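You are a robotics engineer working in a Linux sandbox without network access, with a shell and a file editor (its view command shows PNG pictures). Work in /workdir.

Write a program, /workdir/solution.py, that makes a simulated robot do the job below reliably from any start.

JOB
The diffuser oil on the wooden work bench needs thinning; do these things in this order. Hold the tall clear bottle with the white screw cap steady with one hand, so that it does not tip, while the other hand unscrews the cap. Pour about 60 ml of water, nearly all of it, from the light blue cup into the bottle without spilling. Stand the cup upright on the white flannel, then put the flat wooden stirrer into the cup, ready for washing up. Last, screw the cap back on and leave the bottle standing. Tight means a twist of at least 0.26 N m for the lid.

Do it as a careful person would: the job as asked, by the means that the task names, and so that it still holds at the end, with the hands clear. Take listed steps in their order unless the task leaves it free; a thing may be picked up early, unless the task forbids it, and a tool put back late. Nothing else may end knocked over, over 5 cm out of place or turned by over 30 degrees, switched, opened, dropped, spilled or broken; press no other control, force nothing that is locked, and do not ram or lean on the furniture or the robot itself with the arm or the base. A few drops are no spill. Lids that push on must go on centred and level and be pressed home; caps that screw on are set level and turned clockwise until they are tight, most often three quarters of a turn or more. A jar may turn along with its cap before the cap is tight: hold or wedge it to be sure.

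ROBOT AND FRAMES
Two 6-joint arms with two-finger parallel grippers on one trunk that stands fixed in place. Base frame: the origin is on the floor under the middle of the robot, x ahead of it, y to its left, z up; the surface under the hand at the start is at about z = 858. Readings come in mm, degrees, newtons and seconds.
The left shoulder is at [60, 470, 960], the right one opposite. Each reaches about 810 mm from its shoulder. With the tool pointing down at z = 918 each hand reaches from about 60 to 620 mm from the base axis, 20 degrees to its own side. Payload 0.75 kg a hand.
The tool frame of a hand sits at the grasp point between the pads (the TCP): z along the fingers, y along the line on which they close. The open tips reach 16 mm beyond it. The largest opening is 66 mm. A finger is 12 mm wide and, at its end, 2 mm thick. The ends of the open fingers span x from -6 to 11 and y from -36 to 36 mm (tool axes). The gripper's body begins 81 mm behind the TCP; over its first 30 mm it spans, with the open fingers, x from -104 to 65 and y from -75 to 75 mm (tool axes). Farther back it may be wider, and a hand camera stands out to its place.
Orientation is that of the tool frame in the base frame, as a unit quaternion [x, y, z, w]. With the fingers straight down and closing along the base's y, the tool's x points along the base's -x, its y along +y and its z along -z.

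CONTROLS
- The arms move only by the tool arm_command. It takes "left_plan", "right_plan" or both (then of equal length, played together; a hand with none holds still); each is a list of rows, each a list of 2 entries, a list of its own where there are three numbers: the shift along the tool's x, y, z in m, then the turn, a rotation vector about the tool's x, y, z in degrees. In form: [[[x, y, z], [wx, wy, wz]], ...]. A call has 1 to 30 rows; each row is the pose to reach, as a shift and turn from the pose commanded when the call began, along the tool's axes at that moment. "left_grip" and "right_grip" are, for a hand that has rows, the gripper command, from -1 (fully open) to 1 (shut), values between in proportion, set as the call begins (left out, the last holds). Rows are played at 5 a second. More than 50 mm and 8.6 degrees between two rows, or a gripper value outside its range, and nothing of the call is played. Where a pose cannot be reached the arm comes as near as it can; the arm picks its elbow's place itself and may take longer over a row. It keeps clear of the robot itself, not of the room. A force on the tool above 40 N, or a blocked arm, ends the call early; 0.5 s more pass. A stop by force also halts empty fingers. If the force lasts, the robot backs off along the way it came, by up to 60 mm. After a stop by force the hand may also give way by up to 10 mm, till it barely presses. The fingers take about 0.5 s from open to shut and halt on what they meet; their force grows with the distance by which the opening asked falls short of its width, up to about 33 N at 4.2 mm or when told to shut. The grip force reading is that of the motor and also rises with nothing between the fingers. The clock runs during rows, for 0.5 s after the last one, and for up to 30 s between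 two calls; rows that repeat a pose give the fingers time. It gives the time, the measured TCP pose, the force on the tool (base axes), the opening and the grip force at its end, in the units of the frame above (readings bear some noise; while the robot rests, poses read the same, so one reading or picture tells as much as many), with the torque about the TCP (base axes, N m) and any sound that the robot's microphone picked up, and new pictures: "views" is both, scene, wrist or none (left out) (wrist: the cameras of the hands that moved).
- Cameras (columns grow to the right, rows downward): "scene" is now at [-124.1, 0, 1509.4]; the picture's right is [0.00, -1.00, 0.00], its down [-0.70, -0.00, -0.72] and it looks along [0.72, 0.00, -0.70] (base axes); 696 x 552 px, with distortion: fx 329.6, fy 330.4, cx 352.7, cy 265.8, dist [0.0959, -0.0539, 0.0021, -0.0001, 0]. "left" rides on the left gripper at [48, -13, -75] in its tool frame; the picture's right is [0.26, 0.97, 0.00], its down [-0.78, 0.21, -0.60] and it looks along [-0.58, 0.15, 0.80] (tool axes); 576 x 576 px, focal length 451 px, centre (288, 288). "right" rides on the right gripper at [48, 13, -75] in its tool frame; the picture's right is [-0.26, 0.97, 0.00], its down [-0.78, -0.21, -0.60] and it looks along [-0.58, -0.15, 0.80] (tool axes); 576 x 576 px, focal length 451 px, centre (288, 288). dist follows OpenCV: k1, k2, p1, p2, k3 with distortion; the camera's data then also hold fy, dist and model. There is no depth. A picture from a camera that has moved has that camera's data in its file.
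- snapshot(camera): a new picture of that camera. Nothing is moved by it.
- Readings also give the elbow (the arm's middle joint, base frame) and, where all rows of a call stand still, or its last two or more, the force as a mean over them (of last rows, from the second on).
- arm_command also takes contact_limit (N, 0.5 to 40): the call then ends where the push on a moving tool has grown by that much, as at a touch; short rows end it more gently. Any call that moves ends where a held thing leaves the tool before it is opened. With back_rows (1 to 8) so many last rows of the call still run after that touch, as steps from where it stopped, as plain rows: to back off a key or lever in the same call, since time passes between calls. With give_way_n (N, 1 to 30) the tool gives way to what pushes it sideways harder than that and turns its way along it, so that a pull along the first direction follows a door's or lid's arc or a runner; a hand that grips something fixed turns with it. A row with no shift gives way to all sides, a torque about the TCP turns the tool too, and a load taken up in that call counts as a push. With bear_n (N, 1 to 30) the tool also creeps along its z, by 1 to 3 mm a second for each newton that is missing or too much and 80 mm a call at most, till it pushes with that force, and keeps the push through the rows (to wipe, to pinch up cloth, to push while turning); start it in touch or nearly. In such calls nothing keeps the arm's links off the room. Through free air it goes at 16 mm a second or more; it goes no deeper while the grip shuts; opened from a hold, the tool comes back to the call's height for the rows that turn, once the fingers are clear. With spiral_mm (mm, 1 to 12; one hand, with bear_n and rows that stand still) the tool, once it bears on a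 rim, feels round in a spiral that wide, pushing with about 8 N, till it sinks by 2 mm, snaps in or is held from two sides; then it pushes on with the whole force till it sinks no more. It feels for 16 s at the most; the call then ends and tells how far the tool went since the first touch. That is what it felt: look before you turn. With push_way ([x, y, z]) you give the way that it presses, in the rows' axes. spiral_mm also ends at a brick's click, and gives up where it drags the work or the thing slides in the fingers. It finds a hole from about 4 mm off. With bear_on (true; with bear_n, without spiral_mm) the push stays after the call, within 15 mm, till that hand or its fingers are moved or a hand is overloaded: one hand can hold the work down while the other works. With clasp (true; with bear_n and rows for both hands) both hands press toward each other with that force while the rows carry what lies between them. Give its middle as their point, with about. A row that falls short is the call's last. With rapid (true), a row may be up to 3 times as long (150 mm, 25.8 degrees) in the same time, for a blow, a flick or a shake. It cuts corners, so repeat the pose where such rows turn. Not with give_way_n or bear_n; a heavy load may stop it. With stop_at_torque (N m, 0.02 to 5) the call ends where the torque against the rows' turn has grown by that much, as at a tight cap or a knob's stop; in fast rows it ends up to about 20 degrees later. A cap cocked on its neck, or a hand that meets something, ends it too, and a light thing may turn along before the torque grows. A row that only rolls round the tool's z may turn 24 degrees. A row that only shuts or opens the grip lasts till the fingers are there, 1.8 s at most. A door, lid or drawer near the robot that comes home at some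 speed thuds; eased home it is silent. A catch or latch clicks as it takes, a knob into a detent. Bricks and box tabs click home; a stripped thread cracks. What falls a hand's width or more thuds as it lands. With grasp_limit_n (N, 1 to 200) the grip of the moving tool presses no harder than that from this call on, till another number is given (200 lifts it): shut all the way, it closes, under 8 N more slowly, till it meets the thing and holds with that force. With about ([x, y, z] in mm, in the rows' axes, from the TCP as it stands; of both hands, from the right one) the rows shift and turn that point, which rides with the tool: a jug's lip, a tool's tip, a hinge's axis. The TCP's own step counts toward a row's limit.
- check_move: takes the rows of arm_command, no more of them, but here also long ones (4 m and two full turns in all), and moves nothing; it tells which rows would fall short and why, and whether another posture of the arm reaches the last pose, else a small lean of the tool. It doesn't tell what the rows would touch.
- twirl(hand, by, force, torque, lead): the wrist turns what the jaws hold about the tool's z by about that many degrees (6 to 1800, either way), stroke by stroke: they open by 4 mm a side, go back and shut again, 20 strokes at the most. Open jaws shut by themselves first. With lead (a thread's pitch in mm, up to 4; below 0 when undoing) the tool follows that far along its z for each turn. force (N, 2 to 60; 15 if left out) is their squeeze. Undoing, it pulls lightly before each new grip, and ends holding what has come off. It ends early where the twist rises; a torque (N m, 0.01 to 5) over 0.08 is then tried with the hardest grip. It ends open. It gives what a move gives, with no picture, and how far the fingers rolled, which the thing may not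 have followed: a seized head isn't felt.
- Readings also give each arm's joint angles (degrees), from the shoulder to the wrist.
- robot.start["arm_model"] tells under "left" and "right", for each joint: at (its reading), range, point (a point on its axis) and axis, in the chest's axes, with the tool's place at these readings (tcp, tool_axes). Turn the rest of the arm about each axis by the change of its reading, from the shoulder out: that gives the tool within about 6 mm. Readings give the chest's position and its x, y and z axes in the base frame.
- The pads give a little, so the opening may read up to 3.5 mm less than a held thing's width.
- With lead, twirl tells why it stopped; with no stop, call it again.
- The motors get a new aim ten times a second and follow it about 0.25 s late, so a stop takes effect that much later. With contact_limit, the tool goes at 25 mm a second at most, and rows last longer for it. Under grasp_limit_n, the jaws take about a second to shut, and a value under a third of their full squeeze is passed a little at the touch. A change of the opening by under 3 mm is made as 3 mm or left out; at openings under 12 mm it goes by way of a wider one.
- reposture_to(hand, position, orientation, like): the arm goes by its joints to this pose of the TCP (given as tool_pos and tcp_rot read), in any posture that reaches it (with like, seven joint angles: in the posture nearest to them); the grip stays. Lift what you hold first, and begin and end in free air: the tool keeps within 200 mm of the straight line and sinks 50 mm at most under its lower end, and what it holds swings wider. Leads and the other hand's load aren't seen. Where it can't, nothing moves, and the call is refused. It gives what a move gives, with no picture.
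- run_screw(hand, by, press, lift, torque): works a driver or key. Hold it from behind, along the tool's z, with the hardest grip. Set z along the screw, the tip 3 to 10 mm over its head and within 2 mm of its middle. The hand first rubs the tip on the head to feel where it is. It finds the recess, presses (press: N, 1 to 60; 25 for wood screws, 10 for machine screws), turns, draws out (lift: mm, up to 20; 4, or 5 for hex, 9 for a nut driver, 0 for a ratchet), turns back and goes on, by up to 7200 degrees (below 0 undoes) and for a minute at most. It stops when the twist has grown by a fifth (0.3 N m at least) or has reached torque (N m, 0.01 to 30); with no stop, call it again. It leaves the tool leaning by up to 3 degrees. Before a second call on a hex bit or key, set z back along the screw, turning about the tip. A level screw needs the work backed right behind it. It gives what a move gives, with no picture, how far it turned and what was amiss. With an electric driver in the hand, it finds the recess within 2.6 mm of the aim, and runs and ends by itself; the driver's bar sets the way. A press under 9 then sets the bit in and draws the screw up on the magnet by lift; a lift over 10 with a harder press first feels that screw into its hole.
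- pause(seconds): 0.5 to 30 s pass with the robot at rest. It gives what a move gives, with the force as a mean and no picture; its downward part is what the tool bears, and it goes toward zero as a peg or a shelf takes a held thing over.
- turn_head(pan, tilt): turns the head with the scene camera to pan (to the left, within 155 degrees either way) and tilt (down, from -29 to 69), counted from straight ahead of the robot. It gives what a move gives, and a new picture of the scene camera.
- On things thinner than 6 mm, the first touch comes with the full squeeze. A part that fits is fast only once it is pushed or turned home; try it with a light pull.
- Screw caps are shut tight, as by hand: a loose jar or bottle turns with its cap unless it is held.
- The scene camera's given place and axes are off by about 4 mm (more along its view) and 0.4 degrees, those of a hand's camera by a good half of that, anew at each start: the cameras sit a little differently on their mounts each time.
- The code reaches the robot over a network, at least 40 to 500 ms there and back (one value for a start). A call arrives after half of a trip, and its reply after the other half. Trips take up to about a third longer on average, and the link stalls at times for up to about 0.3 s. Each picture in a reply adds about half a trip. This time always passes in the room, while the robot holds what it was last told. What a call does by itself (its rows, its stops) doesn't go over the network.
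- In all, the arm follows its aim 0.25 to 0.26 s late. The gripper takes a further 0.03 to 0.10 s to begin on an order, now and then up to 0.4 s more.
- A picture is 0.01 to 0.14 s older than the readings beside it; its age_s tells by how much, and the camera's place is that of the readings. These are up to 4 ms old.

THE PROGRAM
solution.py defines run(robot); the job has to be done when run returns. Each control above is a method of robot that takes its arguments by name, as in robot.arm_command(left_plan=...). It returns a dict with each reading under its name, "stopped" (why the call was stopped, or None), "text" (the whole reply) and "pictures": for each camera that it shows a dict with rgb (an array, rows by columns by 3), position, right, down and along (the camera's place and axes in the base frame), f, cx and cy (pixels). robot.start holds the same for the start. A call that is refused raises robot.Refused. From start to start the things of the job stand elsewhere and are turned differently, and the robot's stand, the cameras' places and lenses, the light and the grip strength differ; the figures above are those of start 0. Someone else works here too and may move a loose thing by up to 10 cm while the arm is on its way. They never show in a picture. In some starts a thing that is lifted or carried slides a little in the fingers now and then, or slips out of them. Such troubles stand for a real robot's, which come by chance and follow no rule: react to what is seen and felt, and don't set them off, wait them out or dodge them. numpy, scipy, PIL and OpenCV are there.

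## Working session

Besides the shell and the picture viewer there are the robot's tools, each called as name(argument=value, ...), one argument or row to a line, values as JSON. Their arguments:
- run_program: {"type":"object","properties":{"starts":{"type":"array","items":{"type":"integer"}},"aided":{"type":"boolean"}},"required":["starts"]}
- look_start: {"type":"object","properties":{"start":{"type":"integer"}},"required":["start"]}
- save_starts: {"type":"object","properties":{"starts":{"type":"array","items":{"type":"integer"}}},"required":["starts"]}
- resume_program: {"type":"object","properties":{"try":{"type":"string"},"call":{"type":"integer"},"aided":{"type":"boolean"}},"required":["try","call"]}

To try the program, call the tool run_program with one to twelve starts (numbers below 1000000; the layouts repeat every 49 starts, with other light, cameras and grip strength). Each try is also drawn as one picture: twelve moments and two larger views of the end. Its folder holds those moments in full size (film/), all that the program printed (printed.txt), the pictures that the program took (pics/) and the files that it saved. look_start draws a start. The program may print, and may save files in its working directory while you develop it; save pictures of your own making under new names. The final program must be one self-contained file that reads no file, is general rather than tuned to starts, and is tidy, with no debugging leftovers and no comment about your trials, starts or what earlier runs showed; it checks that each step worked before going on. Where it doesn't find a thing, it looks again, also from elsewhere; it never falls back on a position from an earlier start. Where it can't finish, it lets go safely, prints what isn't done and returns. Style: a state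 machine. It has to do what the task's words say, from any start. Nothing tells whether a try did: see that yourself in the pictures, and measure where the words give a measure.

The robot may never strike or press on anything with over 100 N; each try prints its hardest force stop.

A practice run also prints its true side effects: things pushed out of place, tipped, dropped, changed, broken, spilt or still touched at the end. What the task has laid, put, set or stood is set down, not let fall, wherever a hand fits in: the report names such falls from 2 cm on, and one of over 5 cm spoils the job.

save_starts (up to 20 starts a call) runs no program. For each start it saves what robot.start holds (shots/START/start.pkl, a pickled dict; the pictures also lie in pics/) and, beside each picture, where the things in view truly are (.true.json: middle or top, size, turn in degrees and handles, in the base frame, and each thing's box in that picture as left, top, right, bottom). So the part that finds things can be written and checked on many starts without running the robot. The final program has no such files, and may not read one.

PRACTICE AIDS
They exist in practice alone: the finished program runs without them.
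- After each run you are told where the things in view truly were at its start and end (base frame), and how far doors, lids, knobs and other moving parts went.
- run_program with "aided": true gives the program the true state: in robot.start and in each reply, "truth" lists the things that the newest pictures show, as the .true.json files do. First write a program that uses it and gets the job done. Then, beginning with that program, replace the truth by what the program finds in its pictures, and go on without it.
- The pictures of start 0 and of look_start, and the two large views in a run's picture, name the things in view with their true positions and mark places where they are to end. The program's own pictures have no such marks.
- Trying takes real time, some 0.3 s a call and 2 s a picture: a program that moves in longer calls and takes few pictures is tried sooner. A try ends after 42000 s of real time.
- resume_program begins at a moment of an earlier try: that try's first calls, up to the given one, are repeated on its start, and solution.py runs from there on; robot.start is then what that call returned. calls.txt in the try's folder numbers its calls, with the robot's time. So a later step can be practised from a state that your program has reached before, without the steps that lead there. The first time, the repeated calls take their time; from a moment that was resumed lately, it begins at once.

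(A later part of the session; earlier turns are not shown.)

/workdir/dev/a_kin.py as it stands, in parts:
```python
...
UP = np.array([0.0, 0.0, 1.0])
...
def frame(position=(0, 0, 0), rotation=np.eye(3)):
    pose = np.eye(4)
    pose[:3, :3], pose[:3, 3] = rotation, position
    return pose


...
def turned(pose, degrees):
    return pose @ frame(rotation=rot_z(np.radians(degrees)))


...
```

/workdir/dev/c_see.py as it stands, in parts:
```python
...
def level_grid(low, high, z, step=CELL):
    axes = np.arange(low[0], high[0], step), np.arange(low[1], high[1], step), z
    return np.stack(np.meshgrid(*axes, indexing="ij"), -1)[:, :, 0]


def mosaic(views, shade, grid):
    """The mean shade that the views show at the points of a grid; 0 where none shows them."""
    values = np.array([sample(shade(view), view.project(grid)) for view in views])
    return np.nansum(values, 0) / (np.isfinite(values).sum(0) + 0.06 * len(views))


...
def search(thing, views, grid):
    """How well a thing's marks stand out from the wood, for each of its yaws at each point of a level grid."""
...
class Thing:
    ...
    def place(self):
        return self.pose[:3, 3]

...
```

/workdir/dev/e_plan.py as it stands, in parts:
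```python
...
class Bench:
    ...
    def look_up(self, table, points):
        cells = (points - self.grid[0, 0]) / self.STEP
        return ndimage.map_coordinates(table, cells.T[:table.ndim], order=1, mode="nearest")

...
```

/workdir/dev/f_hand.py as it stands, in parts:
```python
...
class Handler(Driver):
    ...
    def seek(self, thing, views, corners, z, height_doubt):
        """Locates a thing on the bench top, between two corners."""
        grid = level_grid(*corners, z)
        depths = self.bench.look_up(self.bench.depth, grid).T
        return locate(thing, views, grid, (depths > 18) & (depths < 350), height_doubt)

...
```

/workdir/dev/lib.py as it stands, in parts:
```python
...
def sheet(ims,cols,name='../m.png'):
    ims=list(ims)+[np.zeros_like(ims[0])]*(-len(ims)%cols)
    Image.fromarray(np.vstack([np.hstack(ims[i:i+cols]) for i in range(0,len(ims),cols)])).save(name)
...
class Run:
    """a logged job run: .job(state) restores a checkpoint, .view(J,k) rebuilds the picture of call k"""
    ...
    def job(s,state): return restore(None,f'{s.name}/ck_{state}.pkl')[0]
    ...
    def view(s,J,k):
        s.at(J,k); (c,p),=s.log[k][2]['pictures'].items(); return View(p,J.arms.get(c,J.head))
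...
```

run_program(
  starts=[17,29,19,11,13,14,15,18],
  aided=true,
)

```text
start 17: the program ran to its end; ended at 612 s after 257 calls; force stops 0; side effects: none; picture: runs/032_start17/film.png
truly, at the start (base frame, mm): diffuser oil bottle middle [439.0, 98.0, 965.0], turned -165.0 degrees; soaking beaker middle [429.0, 224.0, 901.0], turned -74.0 degrees; face flannel middle [367.0, -197.0, 862.0], its own corners [[287.0, -115.0, 862.0], [286.0, -273.0, 862.0], [444.0, -276.0, 862.0], [444.0, -118.0, 862.0]], 100% lying open; wooden stirrer middle [281.0, 395.0, 862.0], turned 157.0 degrees; stud press lever middle [607.0, -317.0, 1086.0], turned to -0.0 degrees (shut 0.0, open 32.0); make-up brush middle [535.0, 443.0, 866.0], turned -76.0 degrees; spare brush head middle [527.0, 568.0, 866.0], turned -98.0 degrees; leather tab middle [544.0, -359.0, 863.0], turned -100.0 degrees; lid middle [439.0, 98.0, 1060.0], turned -165.0 degrees; rechargeable battery middle [555.0, 295.0, 870.0], turned -88.0 degrees; rechargeable battery middle [556.0, 267.0, 870.0], turned -88.0 degrees; wide-tooth comb middle [607.0, 543.0, 862.0], turned -82.0 degrees; leather tab middle [541.0, -259.0, 863.0], turned -80.0 degrees; sponge middle [636.0, -417.0, 875.0]; stud press ram middle [673.0, -315.0, 976.0], slid to 0.0 (shut 0.0, open 37.0); battery tray middle [556.0, 251.0, 865.0], turned -88.0 degrees
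truly, at the end (base frame, mm): diffuser oil bottle middle [435.0, 98.0, 965.0], turned 172.0 degrees; soaking beaker middle [366.0, -197.0, 906.0], turned -94.0 degrees; face flannel middle [367.0, -197.0, 862.0], its own corners [[287.0, -115.0, 862.0], [286.0, -273.0, 862.0], [444.0, -276.0, 862.0], [444.0, -118.0, 862.0]], 100% lying open; wooden stirrer middle [348.0, -180.0, 947.0], turned -44.0 degrees; stud press lever middle [607.0, -317.0, 1086.0], turned to -0.0 degrees (shut 0.0, open 32.0); make-up brush middle [535.0, 443.0, 866.0], turned -76.0 degrees; lid middle [435.0, 98.0, 1060.0], turned 151.0 degrees; spare brush head middle [527.0, 568.0, 866.0], turned -98.0 degrees; leather tab middle [544.0, -359.0, 863.0], turned -100.0 degrees
truly, parts that move: stud press lever turns from 0 (shut) to 32 (open) degrees: -0 at the start, -0 to -0 on the way, -0 at the end; stud press ram slides from 0 (shut) to 37 (open) mm: 0 at the start, 0 to 0 on the way, 0 at the end; hot towel cabinet door turns from 0 (shut) to 88 (open) degrees: 0 at the start, 0 to 0 on the way, 0 at the end; hot towel cabinet switch slides from 0 (shut) to 14 (open) mm: 0 at the start, 0 to 0 on the way, 0 at the end; electric toothbrush power button slides from 0 (shut) to 3 (open) mm: -0 at the start, -0 to -0 on the way, -0 at the end; battery tester test button slides from 0 (shut) to 3 (open) mm: -0 at the start, -0 to -0 on the way, -0 at the end; label printer print button slides from 0 (shut) to 3 (open) mm: -0 at the start, -0 to -0 on the way, -0 at the end; battery charger switch slides from 0 (shut) to 14 (open) mm: 0 at the start, 0 to 0 on the way, 0 at the end

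start 29: the program ran to its end; ended at 497 s after 238 calls; force stops 0; side effects: none; picture: runs/032_start29/film.png
truly, at the start (base frame, mm): diffuser oil bottle middle [430.0, 150.0, 960.0], turned -152.0 degrees; soaking beaker middle [449.0, 330.0, 896.0], turned -73.0 degrees; face flannel middle [345.0, -128.0, 856.0], its own corners [[268.0, -42.0, 856.0], [260.0, -200.0, 856.0], [417.0, -210.0, 856.0], [425.0, -53.0, 856.0]], 100% lying open; wooden stirrer middle [289.0, 439.0, 856.0], turned 118.0 degrees; stud press lever middle [578.0, -260.0, 1081.0], turned to -0.0 degrees (shut 0.0, open 32.0); lid middle [430.0, 150.0, 1055.0], turned -152.0 degrees; make-up brush middle [545.0, 503.0, 860.0], turned -79.0 degrees; leather tab middle [513.0, -299.0, 858.0], turned -103.0 degrees; rechargeable battery middle [557.0, 354.0, 864.0], turned -91.0 degrees; hot towel cabinet door middle [668.0, -507.0, 984.0], turned to 0.0 degrees (shut 0.0, open 88.0); spare brush head middle [542.0, 628.0, 861.0], turned -101.0 degrees; rechargeable battery middle [556.0, 327.0, 864.0], turned -91.0 degrees; face flannel middle [555.0, -620.0, 856.0], its own corners [[477.0, -564.0, 856.0], [474.0, -662.0, 856.0], [632.0, -673.0, 856.0], [635.0, -575.0, 856.0]], 100% lying open; battery tray middle [556.0, 310.0, 859.0], turned -91.0 degrees; rechargeable battery middle [556.0, 294.0, 864.0], turned -91.0 degrees; sponge middle [602.0, -361.0, 869.0]
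truly, at the end (base frame, mm): diffuser oil bottle middle [432.0, 155.0, 960.0], turned 178.0 degrees; soaking beaker middle [341.0, -128.0, 901.0], turned -120.0 degrees; face flannel middle [345.0, -128.0, 856.0], its own corners [[268.0, -42.0, 856.0], [260.0, -200.0, 856.0], [417.0, -210.0, 856.0], [425.0, -53.0, 856.0]], 100% lying open; wooden stirrer middle [324.0, -110.0, 941.0], turned -48.0 degrees; stud press lever middle [578.0, -260.0, 1081.0], turned to -0.0 degrees (shut 0.0, open 32.0); lid middle [432.0, 155.0, 1055.0], turned 42.0 degrees; hot towel cabinet door middle [668.0, -507.0, 984.0], turned to 0.0 degrees (shut 0.0, open 88.0); make-up brush middle [545.0, 503.0, 860.0], turned -79.0 degrees
truly, parts that move: stud press lever turns from 0 (shut) to 32 (open) degrees: -0 at the start, -0 to -0 on the way, -0 at the end; hot towel cabinet door turns from 0 (shut) to 88 (open) degrees: 0 at the start, 0 to 0 on the way, 0 at the end; stud press ram slides from 0 (shut) to 37 (open) mm: 0 at the start, 0 to 0 on the way, 0 at the end; hot towel cabinet switch slides from 0 (shut) to 14 (open) mm: 0 at the start, 0 to 0 on the way, 0 at the end; electric toothbrush power button slides from 0 (shut) to 3 (open) mm: -0 at the start, -0 to -0 on the way, -0 at the end; label printer print button slides from 0 (shut) to 3 (open) mm: -0 at the start, -0 to -0 on the way, -0 at the end; battery tester test button slides from 0 (shut) to 3 (open) mm: -0 at the start, -0 to -0 on the way, -0 at the end; battery charger switch slides from 0 (shut) to 14 (open) mm: 0 at the start, 0 to 0 on the way, 0 at the end

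start 19: the program ran to its end; ended at 810 s after 373 calls; force stops 0; side effects: none; picture: runs/032_start19/film.png
truly, at the start (base frame, mm): diffuser oil bottle middle [510.0, -386.0, 967.0], turned 93.0 degrees; soaking beaker middle [567.0, 33.0, 903.0], turned 68.0 degrees; face flannel middle [408.0, -536.0, 864.0], its own corners [[338.0, -445.0, 864.0], [318.0, -601.0, 864.0], [473.0, -625.0, 864.0], [494.0, -469.0, 864.0]], 100% lying open; wooden stirrer middle [466.0, -19.0, 864.0], turned -110.0 degrees; lid middle [510.0, -386.0, 1062.0], turned 93.0 degrees; stud press lever middle [630.0, -687.0, 1088.0], turned to -0.0 degrees (shut 0.0, open 32.0); label roll middle [613.0, -514.0, 876.0], turned -96.0 degrees; leather tab middle [572.0, -621.0, 865.0], turned -88.0 degrees; electric toothbrush middle [659.0, -358.0, 968.0], turned -96.0 degrees
truly, at the end (base frame, mm): diffuser oil bottle middle [504.0, -385.0, 967.0], turned 92.0 degrees; soaking beaker middle [406.0, -536.0, 908.0], turned 0.0 degrees; face flannel middle [408.0, -536.0, 864.0], its own corners [[338.0, -445.0, 864.0], [318.0, -601.0, 864.0], [473.0, -625.0, 864.0], [494.0, -469.0, 864.0]], 100% lying open; wooden stirrer middle [406.0, -562.0, 949.0], turned 90.0 degrees; lid middle [504.0, -385.0, 1062.0], turned 128.0 degrees; stud press lever middle [630.0, -687.0, 1088.0], turned to -0.0 degrees (shut 0.0, open 32.0)
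truly, parts that move: stud press lever turns from 0 (shut) to 32 (open) degrees: -0 at the start, -0 to -0 on the way, -0 at the end; stud press ram slides from 0 (shut) to 37 (open) mm: 0 at the start, 0 to 0 on the way, 0 at the end; electric toothbrush power button slides from 0 (shut) to 3 (open) mm: -0 at the start, -0 to -0 on the way, -0 at the end; ultrasonic cleaner start button slides from 0 (shut) to 3 (open) mm: -0 at the start, -0 to -0 on the way, -0 at the end; ultraviolet steriliser start button slides from 0 (shut) to 3 (open) mm: -0 at the start, -0 to -0 on the way, -0 at the end; battery charger switch slides from 0 (shut) to 14 (open) mm: 0 at the start, 0 to 0 on the way, 0 at the end; left bench unit top drawer slides from 0 (shut) to 504 (open) mm: 0 at the start, 0 to 0 on the way, 0 at the end; label printer print button slides from 0 (shut) to 3 (open) mm: -0 at the start, -0 to -0 on the way, -0 at the end
Trouble in unscrewing the cap: the bottle is not where it was expected
Trouble in standing the bottle where it was: the bottle is not where it was expected

start 11: the program ran to its end; ended at 648 s after 301 calls; force stops 0; side effects: none; picture: runs/032_start11/film.png
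truly, at the start (base frame, mm): diffuser oil bottle middle [459.0, -11.0, 976.0], turned 171.0 degrees; soaking beaker middle [363.0, 249.0, 912.0], turned 46.0 degrees; face flannel middle [366.0, -342.0, 872.0], its own corners [[291.0, -257.0, 872.0], [281.0, -414.0, 872.0], [438.0, -426.0, 872.0], [447.0, -269.0, 872.0]], 100% lying open; wooden stirrer middle [308.0, 45.0, 872.0], turned 155.0 degrees; stud press lever middle [598.0, -477.0, 1097.0], turned to -0.0 degrees (shut 0.0, open 32.0); leather tab middle [533.0, -515.0, 874.0], turned -104.0 degrees; leather tab middle [536.0, -415.0, 874.0], turned -84.0 degrees; spare brush head middle [571.0, 411.0, 877.0], turned -102.0 degrees; stud press ram middle [664.0, -479.0, 986.0], slid to 0.0 (shut 0.0, open 37.0); label roll middle [569.0, -306.0, 884.0], turned -92.0 degrees; signet ring middle [586.0, 608.0, 879.0], turned -72.0 degrees; flower brooch middle [606.0, 555.0, 879.0], turned -92.0 degrees; make-up brush middle [572.0, 286.0, 876.0], turned -80.0 degrees; sponge middle [621.0, -578.0, 886.0]; trinket dish middle [608.0, 613.0, 877.0], turned -92.0 degrees; tap aerator middle [627.0, 602.0, 881.0], turned -92.0 degrees
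truly, at the end (base frame, mm): diffuser oil bottle middle [460.0, -13.0, 976.0], turned 176.0 degrees; soaking beaker middle [361.0, -339.0, 917.0], turned -48.0 degrees; face flannel middle [366.0, -342.0, 872.0], its own corners [[291.0, -257.0, 872.0], [281.0, -414.0, 872.0], [438.0, -426.0, 872.0], [447.0, -269.0, 872.0]], 100% lying open; wooden stirrer middle [290.0, 30.0, 872.0], turned -89.0 degrees; stud press lever middle [598.0, -477.0, 1097.0], turned to -0.0 degrees (shut 0.0, open 32.0); leather tab middle [533.0, -515.0, 874.0], turned -104.0 degrees; leather tab middle [536.0, -415.0, 874.0], turned -84.0 degrees; stud press ram middle [664.0, -479.0, 986.0], slid to 0.0 (shut 0.0, open 37.0); spare brush head middle [571.0, 411.0, 877.0], turned -102.0 degrees
truly, parts that move: stud press lever turns from 0 (shut) to 32 (open) degrees: -0 at the start, -0 to -0 on the way, -0 at the end; stud press ram slides from 0 (shut) to 37 (open) mm: 0 at the start, 0 to 0 on the way, 0 at the end; label printer print button slides from 0 (shut) to 3 (open) mm: -0 at the start, -0 to -0 on the way, -0 at the end; hot towel cabinet door turns from 0 (shut) to 88 (open) degrees: 0 at the start, 0 to 0 on the way, 0 at the end; electric toothbrush power button slides from 0 (shut) to 3 (open) mm: -0 at the start, -0 to -0 on the way, -0 at the end; battery charger switch slides from 0 (shut) to 14 (open) mm: 0 at the start, 0 to 0 on the way, 0 at the end; ultraviolet steriliser start button slides from 0 (shut) to 3 (open) mm: -0 at the start, -0 to -0 on the way, -0 at the end; battery tester test button slides from 0 (shut) to 3 (open) mm: -0 at the start, -0 to -0 on the way, -0 at the end
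Trouble in putting the stirrer into the cup: the stirrer is not where it was expected
Trouble in putting the stirrer into the cup: the stirrer is not where it was expected
Trouble in putting the stirrer into the cup: the stirrer is not where it was expected
Trouble in putting the stirrer into the cup: the stirrer is not where it was expected
Trouble in putting the stirrer into the cup: the stirrer is not where it was expected
Trouble in putting the stirrer into the cup: the stirrer is not where it was expected
Not done: putting the stirrer into the cup, setting the cap on the bottle, screwing the cap tight, standing the bottle where it was

start 13: the program ran to its end; ended at 562 s after 241 calls; force stops 0; side effects: none; picture: runs/032_start13/film.png
truly, at the start (base frame, mm): diffuser oil bottle middle [442.0, -58.0, 974.0], turned -90.0 degrees; soaking beaker middle [445.0, 125.0, 910.0], turned -8.0 degrees; face flannel middle [342.0, -425.0, 870.0], its own corners [[265.0, -340.0, 870.0], [258.0, -497.0, 870.0], [415.0, -507.0, 870.0], [422.0, -350.0, 870.0]], 100% lying open; wooden stirrer middle [266.0, 11.0, 870.0], turned 144.0 degrees; stud press lever middle [577.0, -556.0, 1095.0], turned to -0.0 degrees (shut 0.0, open 32.0); leather tab middle [513.0, -495.0, 872.0], turned -83.0 degrees; signet ring middle [545.0, 529.0, 877.0], turned -71.0 degrees; leather tab middle [512.0, -595.0, 872.0], turned -103.0 degrees; label roll middle [545.0, -385.0, 882.0], turned -91.0 degrees; flower brooch middle [566.0, 477.0, 877.0], turned -91.0 degrees; stud press ram middle [642.0, -556.0, 984.0], slid to 0.0 (shut 0.0, open 37.0); spare brush head middle [534.0, 332.0, 875.0], turned -101.0 degrees; trinket dish middle [567.0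, 535.0, 875.0], turned -91.0 degrees; tap aerator middle [587.0, 524.0, 879.0], turned -91.0 degrees; silver bangle middle [568.0, 587.0, 877.0], turned -91.0 degrees; electric toothbrush power button middle [562.0, -225.0, 967.0], slid to -0.0 (shut 0.0, open 3.0)
truly, at the end (base frame, mm): diffuser oil bottle middle [442.0, -61.0, 974.0], turned -96.0 degrees; soaking beaker middle [345.0, -427.0, 915.0], turned -117.0 degrees; face flannel middle [342.0, -425.0, 870.0], its own corners [[265.0, -340.0, 870.0], [258.0, -497.0, 870.0], [415.0, -507.0, 870.0], [422.0, -350.0, 870.0]], 100% lying open; wooden stirrer middle [359.0, -447.0, 956.0], turned 125.0 degrees; stud press lever middle [577.0, -556.0, 1095.0], turned to -0.0 degrees (shut 0.0, open 32.0); leather tab middle [513.0, -495.0, 872.0], turned -83.0 degrees; signet ring middle [545.0, 529.0, 877.0], turned -71.0 degrees; label roll middle [545.0, -385.0, 882.0], turned -91.0 degrees; leather tab middle [512.0, -595.0, 872.0], turned -103.0 degrees; stud press ram middle [642.0, -556.0, 984.0], slid to 0.0 (shut 0.0, open 37.0); flower brooch middle [566.0, 477.0, 877.0], turned -91.0 degrees; spare brush head middle [534.0, 332.0, 875.0], turned -101.0 degrees; electric toothbrush power button middle [562.0, -225.0, 967.0], slid to -0.0 (shut 0.0, open 3.0); trinket dish middle [567.0, 535.0, 875.0], turned -91.0 degrees
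truly, parts that move: stud press lever turns from 0 (shut) to 32 (open) degrees: -0 at the start, -0 to -0 on the way, -0 at the end; stud press ram slides from 0 (shut) to 37 (open) mm: 0 at the start, 0 to 0 on the way, 0 at the end; electric toothbrush power button slides from 0 (shut) to 3 (open) mm: -0 at the start, -0 to -0 on the way, -0 at the end; label printer print button slides from 0 (shut) to 3 (open) mm: -0 at the start, -0 to -0 on the way, -0 at the end; label printer roll cover turns from 0 (shut) to 100 (open) degrees: -0 at the start, -0 to -0 on the way, -0 at the end; ultrasonic cleaner start button slides from 0 (shut) to 3 (open) mm: -0 at the start, -0 to -0 on the way, -0 at the end; ultraviolet steriliser lid turns from 0 (shut) to 100 (open) degrees: -0 at the start, -0 to -0 on the way, -0 at the end; ultraviolet steriliser start button slides from 0 (shut) to 3 (open) mm: -0 at the start, -0 to -0 on the way, -0 at the end

start 14: the program ran to its end; ended at 548 s after 238 calls; force stops 0; side effects: none; picture: runs/032_start14/film.png
truly, at the start (base frame, mm): diffuser oil bottle middle [492.0, 10.0, 959.0], turned -84.0 degrees; soaking beaker middle [470.0, 196.0, 896.0], turned 46.0 degrees; face flannel middle [442.0, -184.0, 856.0], its own corners [[360.0, -105.0, 856.0], [364.0, -262.0, 856.0], [521.0, -261.0, 856.0], [517.0, -104.0, 856.0]], 100% lying open; wooden stirrer middle [370.0, 345.0, 856.0], turned -55.0 degrees; make-up brush middle [593.0, 460.0, 860.0], turned -75.0 degrees; spare brush head middle [580.0, 585.0, 860.0], turned -97.0 degrees; stud press lever middle [685.0, -298.0, 1080.0], turned to -0.0 degrees (shut 0.0, open 32.0)
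truly, at the end (base frame, mm): diffuser oil bottle middle [491.0, 5.0, 959.0], turned -95.0 degrees; soaking beaker middle [428.0, -174.0, 900.0], turned -28.0 degrees; face flannel middle [442.0, -184.0, 856.0], its own corners [[360.0, -105.0, 856.0], [364.0, -262.0, 856.0], [521.0, -261.0, 856.0], [517.0, -104.0, 856.0]], 100% lying open; wooden stirrer middle [407.0, -161.0, 941.0], turned -31.0 degrees
truly, parts that move: stud press lever turns from 0 (shut) to 32 (open) degrees: -0 at the start, -0 to -0 on the way, -0 at the end; stud press ram slides from 0 (shut) to 37 (open) mm: 0 at the start, 0 to 0 on the way, 0 at the end; hot towel cabinet door turns from 0 (shut) to 88 (open) degrees: 0 at the start, 0 to 0 on the way, 0 at the end; electric toothbrush power button slides from 0 (shut) to 3 (open) mm: -0 at the start, -0 to -0 on the way, -0 at the end; battery tester test button slides from 0 (shut) to 3 (open) mm: -0 at the start, -0 to -0 on the way, -0 at the end; label printer print button slides from 0 (shut) to 3 (open) mm: -0 at the start, -0 to -0 on the way, -0 at the end; battery charger switch slides from 0 (shut) to 14 (open) mm: 0 at the start, 0 to 0 on the way, 0 at the end; right bench unit top drawer slides from 0 (shut) to 504 (open) mm: 0 at the start, 0 to 0 on the way, 0 at the end

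start 15: the program ran to its end; ended at 883 s after 386 calls; force stops 0; side effects: none; picture: runs/032_start15/film.png
truly, at the start (base frame, mm): diffuser oil bottle middle [461.0, 47.0, 975.0], turned -42.0 degrees; soaking beaker middle [379.0, 385.0, 911.0], turned 10.0 degrees; face flannel middle [405.0, -216.0, 871.0], its own corners [[322.0, -137.0, 871.0], [327.0, -294.0, 871.0], [484.0, -293.0, 871.0], [480.0, -135.0, 871.0]], 100% lying open; wooden stirrer middle [308.0, 282.0, 871.0], turned -93.0 degrees; stud press lever middle [648.0, -330.0, 1096.0], turned to -0.0 degrees (shut 0.0, open 32.0); spare brush head middle [543.0, 553.0, 876.0], turned -97.0 degrees; make-up brush middle [555.0, 428.0, 875.0], turned -75.0 degrees; leather tab middle [587.0, -373.0, 873.0], turned -99.0 degrees; rechargeable battery middle [579.0, 281.0, 879.0], turned -87.0 degrees; wide-tooth comb middle [624.0, 530.0, 871.0], turned -81.0 degrees; leather tab middle [581.0, -273.0, 873.0], turned -79.0 degrees
truly, at the end (base frame, mm): diffuser oil bottle middle [459.0, 48.0, 975.0], turned -60.0 degrees; soaking beaker middle [404.0, -217.0, 916.0], turned -172.0 degrees; face flannel middle [405.0, -216.0, 871.0], its own corners [[322.0, -137.0, 871.0], [327.0, -294.0, 871.0], [484.0, -293.0, 871.0], [480.0, -135.0, 871.0]], 100% lying open; wooden stirrer middle [387.0, -198.0, 956.0], turned -50.0 degrees; stud press lever middle [648.0, -330.0, 1096.0], turned to -0.0 degrees (shut 0.0, open 32.0); spare brush head middle [543.0, 553.0, 876.0], turned -97.0 degrees; make-up brush middle [555.0, 428.0, 875.0], turned -75.0 degrees
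truly, parts that move: stud press lever turns from 0 (shut) to 32 (open) degrees: -0 at the start, -0 to -0 on the way, -0 at the end; stud press ram slides from 0 (shut) to 37 (open) mm: 0 at the start, 0 to 0 on the way, 0 at the end; hot towel cabinet door turns from 0 (shut) to 88 (open) degrees: 0 at the start, 0 to 0 on the way, 0 at the end; electric toothbrush power button slides from 0 (shut) to 3 (open) mm: -0 at the start, -0 to -0 on the way, -0 at the end; battery tester test button slides from 0 (shut) to 3 (open) mm: -0 at the start, -0 to -0 on the way, -0 at the end; label printer print button slides from 0 (shut) to 3 (open) mm: -0 at the start, -0 to -0 on the way, -0 at the end; battery charger switch slides from 0 (shut) to 14 (open) mm: 0 at the start, 0 to 0 on the way, 0 at the end; left bench unit top drawer slides from 0 (shut) to 504 (open) mm: 0 at the start, 0 to 0 on the way, 0 at the end
Trouble in setting the cap on the bottle: the cap has not run down its thread and has to come off again

start 18: the program ran to its end; ended at 700 s after 338 calls; force stops 0; side effects: none; picture: runs/032_start18/film.png
truly, at the start (base frame, mm): diffuser oil bottle middle [458.0, 28.0, 958.0], turned -61.0 degrees; soaking beaker middle [579.0, 316.0, 894.0], turned -50.0 degrees; face flannel middle [537.0, -158.0, 854.0], its own corners [[449.0, -84.0, 854.0], [464.0, -241.0, 854.0], [620.0, -229.0, 854.0], [606.0, -73.0, 854.0]], 100% lying open; wooden stirrer middle [436.0, 326.0, 854.0], turned -65.0 degrees
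truly, at the end (base frame, mm): diffuser oil bottle middle [407.0, 132.0, 958.0], turned -77.0 degrees; soaking beaker middle [535.0, -157.0, 899.0], turned -106.0 degrees; face flannel middle [537.0, -158.0, 854.0], its own corners [[449.0, -84.0, 854.0], [464.0, -241.0, 854.0], [620.0, -229.0, 854.0], [606.0, -73.0, 854.0]], 100% lying open; wooden stirrer middle [513.0, -145.0, 940.0], turned -31.0 degrees; lid middle [407.0, 132.0, 1053.0], turned -74.0 degrees
truly, parts that move: stud press lever turns from 0 (shut) to 32 (open) degrees: -0 at the start, -0 to -0 on the way, -0 at the end; electric toothbrush power button slides from 0 (shut) to 3 (open) mm: -0 at the start, -0 to -0 on the way, -0 at the end; battery tester test button slides from 0 (shut) to 3 (open) mm: -0 at the start, -0 to -0 on the way, -0 at the end; battery charger switch slides from 0 (shut) to 14 (open) mm: 0 at the start, 0 to 0 on the way, 0 at the end; stud press ram slides from 0 (shut) to 37 (open) mm: 0 at the start, 0 to 0 on the way, 0 at the end; label printer print button slides from 0 (shut) to 3 (open) mm: -0 at the start, -0 to -0 on the way, -0 at the end; ultraviolet steriliser start button slides from 0 (shut) to 3 (open) mm: -0 at the start, -0 to -0 on the way, -0 at the end; left bench unit top drawer slides from 0 (shut) to 504 (open) mm: 0 at the start, 0 to 0 on the way, 0 at the end
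Trouble in putting the stirrer into the cup: there is no place to put the stirrer down
Trouble in setting the cap on the bottle: the bottle is not where it was expected
```

```bash
cd /workdir/dev; sed -n '2~3p' /tmp/mon.txt | head -8; grep -h '== end' ../runs/032*/say.txt | awk '{printf "%s ",$4}'; echo; grep -h touch ../runs/032_start{17,29,19}/say.txt | sed 's/  */ /g'; k=$(grep -m1 TROUBLE ../runs/032_start11/say.txt | awk '{print $1}'); ./S 032_start11 $((k-30)) $((k+28)); grep -B2 -h TROUBLE ../runs/032_start{19,18}/say.txt | cut -c1-110 | sed 's/  */ /g'
```

```text
1055s 1018s 976s 1519s 1116s 1214s 1362s 939s 
 67 touch [ 0.5 -0.9 5.5] 4.1:6 -0.1:11 -0.1:16 0.0:0
 102 touch [-0.8 -2. 2.6] -2.1:4 -3.3:4 -3.9:8 0.0:0
 122 touch [ 0.6 -0.2 3.8] 7.6:6 -0.1:12 -0.4:28 0.0:2
 134 touch [ 0.5 -1.4 -4. ] 1.2:9 0.0:9 -0.2:19 0.0:-2
 150 touch [ 0. -0.6 2.1] 8.2:6 0.0:7 -0.1:13 0.0:0
 68 touch [-0.7 -1.2 1. ] 1.1:5 0.0:8 0.0:14 0.0:-1
 105 touch [-2.1 -1.3 -3.2] 1.2:4 0.0:5 0.0:7 0.0:-3
 126 touch [ 1.2 -0.5 1.3] 1.8:6 0.1:12 0.0:20 0.0:0
 42 touch [-0. 1. -0.2] 1.1:3 0.1:4 0.1:6 0.0:-4
 112 touch [ 1.6 -0.6 0.4] 3.0:5 0.4:5 0.2:6 0.0:-4
 133 touch [ 0. -1.2 2.3] 5.5:4 0.2:5 0.0:8 0.0:-2
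 171 touch [ 0.6 -0.8 -0.3] 1.9:4 0.5:6 0.0:9 0.0:-1
 192 touch [ 2.5 -1.2 2.9] 6.9:1 -0.7:2 -0.6:7 0.0:-1
 204 touch [ 1. -0.8 -2.7] 0.8:5 -0.4:5 -0.5:8 0.0:0
 222 touch [1.2 1. 0.3] 1.9:1 -0.2:4 -0.2:6 0.0:-3
 370 touch [ 0.3 -1.1 0.2] 7.1:4 0.3:4 0.2:7 0.0:-5
-- 032_start11
 147 locate stirrer [306.4 41.6 869.8] 0.74 [ 0.6 -1.5 0.6]
 150 fit_near fit [-0.4 -1.8 -0. 0. 0. -0.1] 0.90 
 152 fit_near fit [-0.1 -0.5 -0. 0. -0. -0.3] 0.83 
 158 touch [ 1.2 0.2 -1.3] 1.7:5 -0.1:11 -0.1:12 0.0:-3
 159 shut left stirrer 10.90 [ 0.4 0.3 -0.5 -0. 0.2 0.1]
 161 check_hold held stirrer [-1. -0.1 -0.2 -0. -3.7 0.1] 0.76
 163 check_hold held stirrer [-1. 0. -6.8 0. 3.4 -0.4] 0.64
 171 touch [ 0.6 -0.6 -7. ] 2.4:4 0.0:7 0.0:9 0.0:-3
 173 let_go left [290. 30. 869.3]
 177 locate stirrer [251. 250. 869.4] 0.54 [-39. 220. 0.]
 177 TROUBLE Trouble('the stirrer is not where it was expected')
 177 confirm1202 < surround1252 < pick1273 < fetch1290 < dip_stirrer1671
 177 == recover 711s
 199 locate cup [ 360.9 -343.2 874.3] 0.77 [-0.6 0.9 -1.5]
 199 locate bottle [460.5 -16.6 870. ] 0.72 [0.7 0. 0.9]
 199 locate stirrer [290.6 28.5 870.3] 0.92 [ 39.6 -221.4 0.9]
 199 locate flannel [ 367.3 -345.1 871.6] 0.46 [ 2.2 -3.1 -0.4]
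 199 locate cap [ 288.9 -118.2 869.6] 0.96 [-1.1 1.8 0.3]
 199 == dip_stirrer 771s
 202 locate stirrer [250.1 223.7 870.3] 0.55 [-40.4 195.2 0.1]
 202 TROUBLE Trouble('the stirrer is not where it was expected')
 202 confirm1202 < surround1252 < pick1273 < fetch1290 < dip_stirrer1671
 202 == recover 786s
 46 == unscrew 237s
 49 locate bottle [ 343.3 -174.6 861.2] 0.65 [-6.7 5.4 2.9]
 49 TROUBLE Trouble('the bottle is not where it was expected')
--
 327 == return_bottle 1274s
 331 locate bottle [ 344.4 -174.7 857.7] 0.57 [ 1.6 1.4 -3.7]
 331 TROUBLE Trouble('the bottle is not where it was expected')
--
 153 shut left stirrer 10.80 [-0.2 -0.1 -0.1 0.1 -0. 0.3]
 155 check_hold held stirrer [-1.8 0.4 -2.2 0. 1.1 -0.9] 0.63
 155 TROUBLE Cramped('there is no place to put the stirrer down')
--
 247 check_hold held cap [ 1. 0.3 0.1 -0. -0.2 0. ] 0.95
 252 locate bottle [408.6 124.5 853.6] 0.71 [-1.4 4.5 -2.6]
 252 TROUBLE Trouble('the bottle is not where it was expected')
```

```bash
cd /workdir/dev; k=$(grep -m1 ' hook' ../runs/032_start15/say.txt | awk '{print $1}'); ./S 032_start15 $((k-3)) $((k+45)) | cut -c1-110 | sed 's/\.0\b//g'
```

```text
-- 032_start15
 202 check_hold held cap [ 0.5 -0.1 -2.5 -0.1 -4.3 0. ] 0.83
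 204 hook True [457, 54, 1094] y-102 t15; [462, 47, 975] y-39 t0 [462, 46, 1075] y-102
 211 == tighten 851s
 214 straddle_cap held cap [ 0.8 0.1 0. -0.3 -0. 0. ] 0.68
 216 stride -0.08 -0.08 [462, 47, 1072] y-141 t0; [462, 47, 975] y-39 t0
 217 stride 0.29 -0.08 [462, 47, 1072] y-141 t0; [462, 47, 975] y-39 t0
 218 stride 0.29 -0.05 [462, 47, 1072] y-141 t0; [462, 47, 975] y-39 t0
 220 shut left cap 35.60 [-0.6 0.2 0.2 -0.1 0. 0.3]
 221 stride 0.21 -0.27 [462, 47, 1072] y-161 t0; [462, 47, 975] y-39 t0
 224 shut left cap 35.60 [-0.1 0.3 0.4 -0.2 -0.1 -0.1]
 225 stride 0.25 -0.09 [462, 47, 1072] y179 t0; [462, 48, 975] y-39 t0
 228 shut left cap 35.60 [-0.5 0.4 -0.4 -0.5 -0.1 -0.3]
 229 stride 0.12 0.08 [462, 47, 1072] y159 t0; [462, 47, 975] y-39 t0
 232 shut left cap 35.60 [-1. 0.1 -0.4 0. -0. 0.2]
 233 stride 0.24 -0.04 [462, 47, 1072] y139 t0; [462, 48, 975] y-39 t0
 236 shut left cap 35.60 [-0.1 0.2 -0.4 -0.1 -0. 0. ]
 237 stride 0.22 -0.07 [462, 47, 1071] y119 t0; [462, 48, 975] y-39 t0
 240 shut left cap 35.60 [-0.7 0.4 0.1 -0.1 -0.1 0. ]
 241 stride 0.21 0.05 [461, 47, 1071] y99 t0; [461, 48, 975] y-39 t0
 249 TROUBLE Trouble('the cap has not run down its thread and has to come off again')
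 249 tighten1717
 249 == recover 1013s
```

```bash
cd /workdir/dev; cat /tmp/mon.txt | head -3; for r in ../runs/031_start{4,7,8,9,10,16,19} ../runs/032*; do echo -n "${r:8} "; awk '/== tighten/{printf "| "} /shut.* cap/{if(t)printf "/"} / stride /{t=1; printf "%d ", $3*100}' $r/say.txt | cut -c1-200; echo; done; python3 fits.py 032_start11 330 4 p176 p177 177
```

```text
nohup: failed to run command 'setsid': No such file or directory
031_start4 | 21 25 25 /25 27 31 /22 26 32 /20 28 28 /23 26 34 /47 107 /107 /105 /104 

031_start7 | 18 23 /23 28 /22 30 /23 32 /21 27 /22 25 /20 12 /53 /101 /78 /85 

031_start8 | 26 4 16 27 /27 12 15 33 /31 7 20 30 /28 11 17 32 /62 /93 /91 /82 

031_start9 | 17 24 28 /16 30 32 /25 32 34 /18 26 33 /21 30 35 /59 /83 /79 /74 

031_start10 | | 10 13 18 /18 16 27 /18 17 27 /15 21 22 /18 19 27 /46 /49 /71 /91 

031_start16 | 14 18 20 /19 21 28 /20 21 32 /19 24 30 /23 25 26 /57 /101 /39 /102 /112 /112 

031_start19 | 20 19 28 23 /24 30 28 24 /22 26 28 28 /23 21 27 25 /54 /89 /92 /66 

032_start11 
032_start13 | 22 12 18 26 /30 13 22 35 /31 9 21 30 /27 11 53 /92 /61 /113 

032_start14 | 0 19 27 /5 28 34 /11 32 35 /7 23 32 /7 59 /65 /82 /60 

032_start15 | -8 28 28 /21 /25 /12 /24 /22 /21 //////| 20 28 28 /25 36 33 /25 32 37 /23 32 41 /22 65 /78 /92 /97 

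032_start17 | 19 25 27 /28 25 31 /28 28 30 /27 32 33 /24 59 /75 /64 /97 

032_start18 | 21 25 26 24 /25 27 26 33 /24 28 31 35 /30 30 64 /82 /94 /96 

032_start19 | 24 23 20 5 /33 25 28 10 /31 27 28 9 /28 25 57 /75 /124 /131 

032_start29 | 15 24 /20 25 /20 24 /20 25 /17 22 /19 25 /54 /72 /79 /56 
```

View /workdir/m.png

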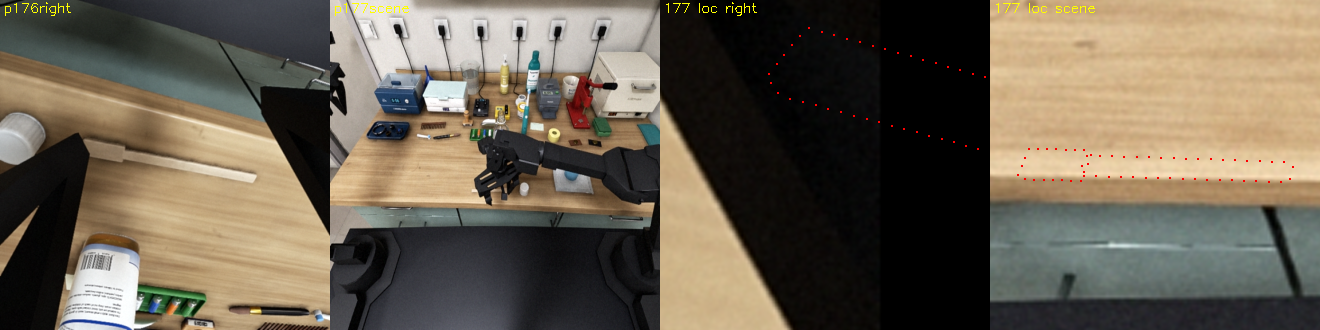

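```bash
cd /workdir/dev; cat > t19.py <<'E'
from lib import *
import lib
R=Run('032_start11'); J=R.job('dip_stirrer'); J.stirrer.pose=turned(frame((290,30,869.3)),-89)
V=[R.view(J,176),R.view(J,177)]
print(J.bench.look_up(J.bench.depth,np.array([[251,250,0],[290,30,0.]])))
f=lib.fit_outline
def fo(p,v,g,s,r):
    o=f(p,v,g,s,r)
    if len(r)>2: print(o[0][:3,3],'%.2f'%o[1])
    return o
lib.fit_outline=fo
t=J.stirrer; print(J.seek(t,V,(t.place-220,t.place+220),t.place[2],1.5)[1])
g=level_grid(t.place-220,t.place+220,t.place[2]); s=search(t,V,g); print(s[:,np.linalg.norm(g-t.place,axis=2)<12].max(),s.max())
ims=[cv2.resize(np.repeat((np.nan_to_num(m)*300+100).clip(0,255).astype(np.uint8)[::-1,::-1,None],3,2),(330,330)) for m in [mosaic(v,pale_wood,g+UP*5) for v in(V[:1],V[1:],V)]]
sheet(ims,3)
E
python3 t19.py; grep -h 'locate stirrer' ../runs/03[12]*/say.txt | awk '{for(i=1;i<=NF;i++) if($i ~ /^0\.[0-9][0-9]$/) {print $i; break}}' | sort -n | tr '\n' ' '
```

```text
[17.5 62.5]
[291.9  26.6 867.8] 0.47
[249.4 188.6 869.3] 0.48
[ 238.2 -114.2  869.3] 0.45
[251.  249.9 869.3] 0.63
0.5392377268006409
0.6244195 0.77363205
0.32 0.42 0.48 0.50 0.54 0.54 0.54 0.55 0.55 0.56 0.56 0.58 0.58 0.58 0.60 0.61 0.61 0.62 0.65 0.67 0.68 0.68 0.69 0.69 0.69 0.71 0.71 0.73 0.74 0.74 0.74 0.74 0.76 0.76 0.77 0.78 0.79 0.80 0.81 0.81 0.81 0.83 0.84 0.84 0.85 0.88 0.90 0.92 0.96 0.96 0.97 0.97 0.98 0.99 0.99 
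```

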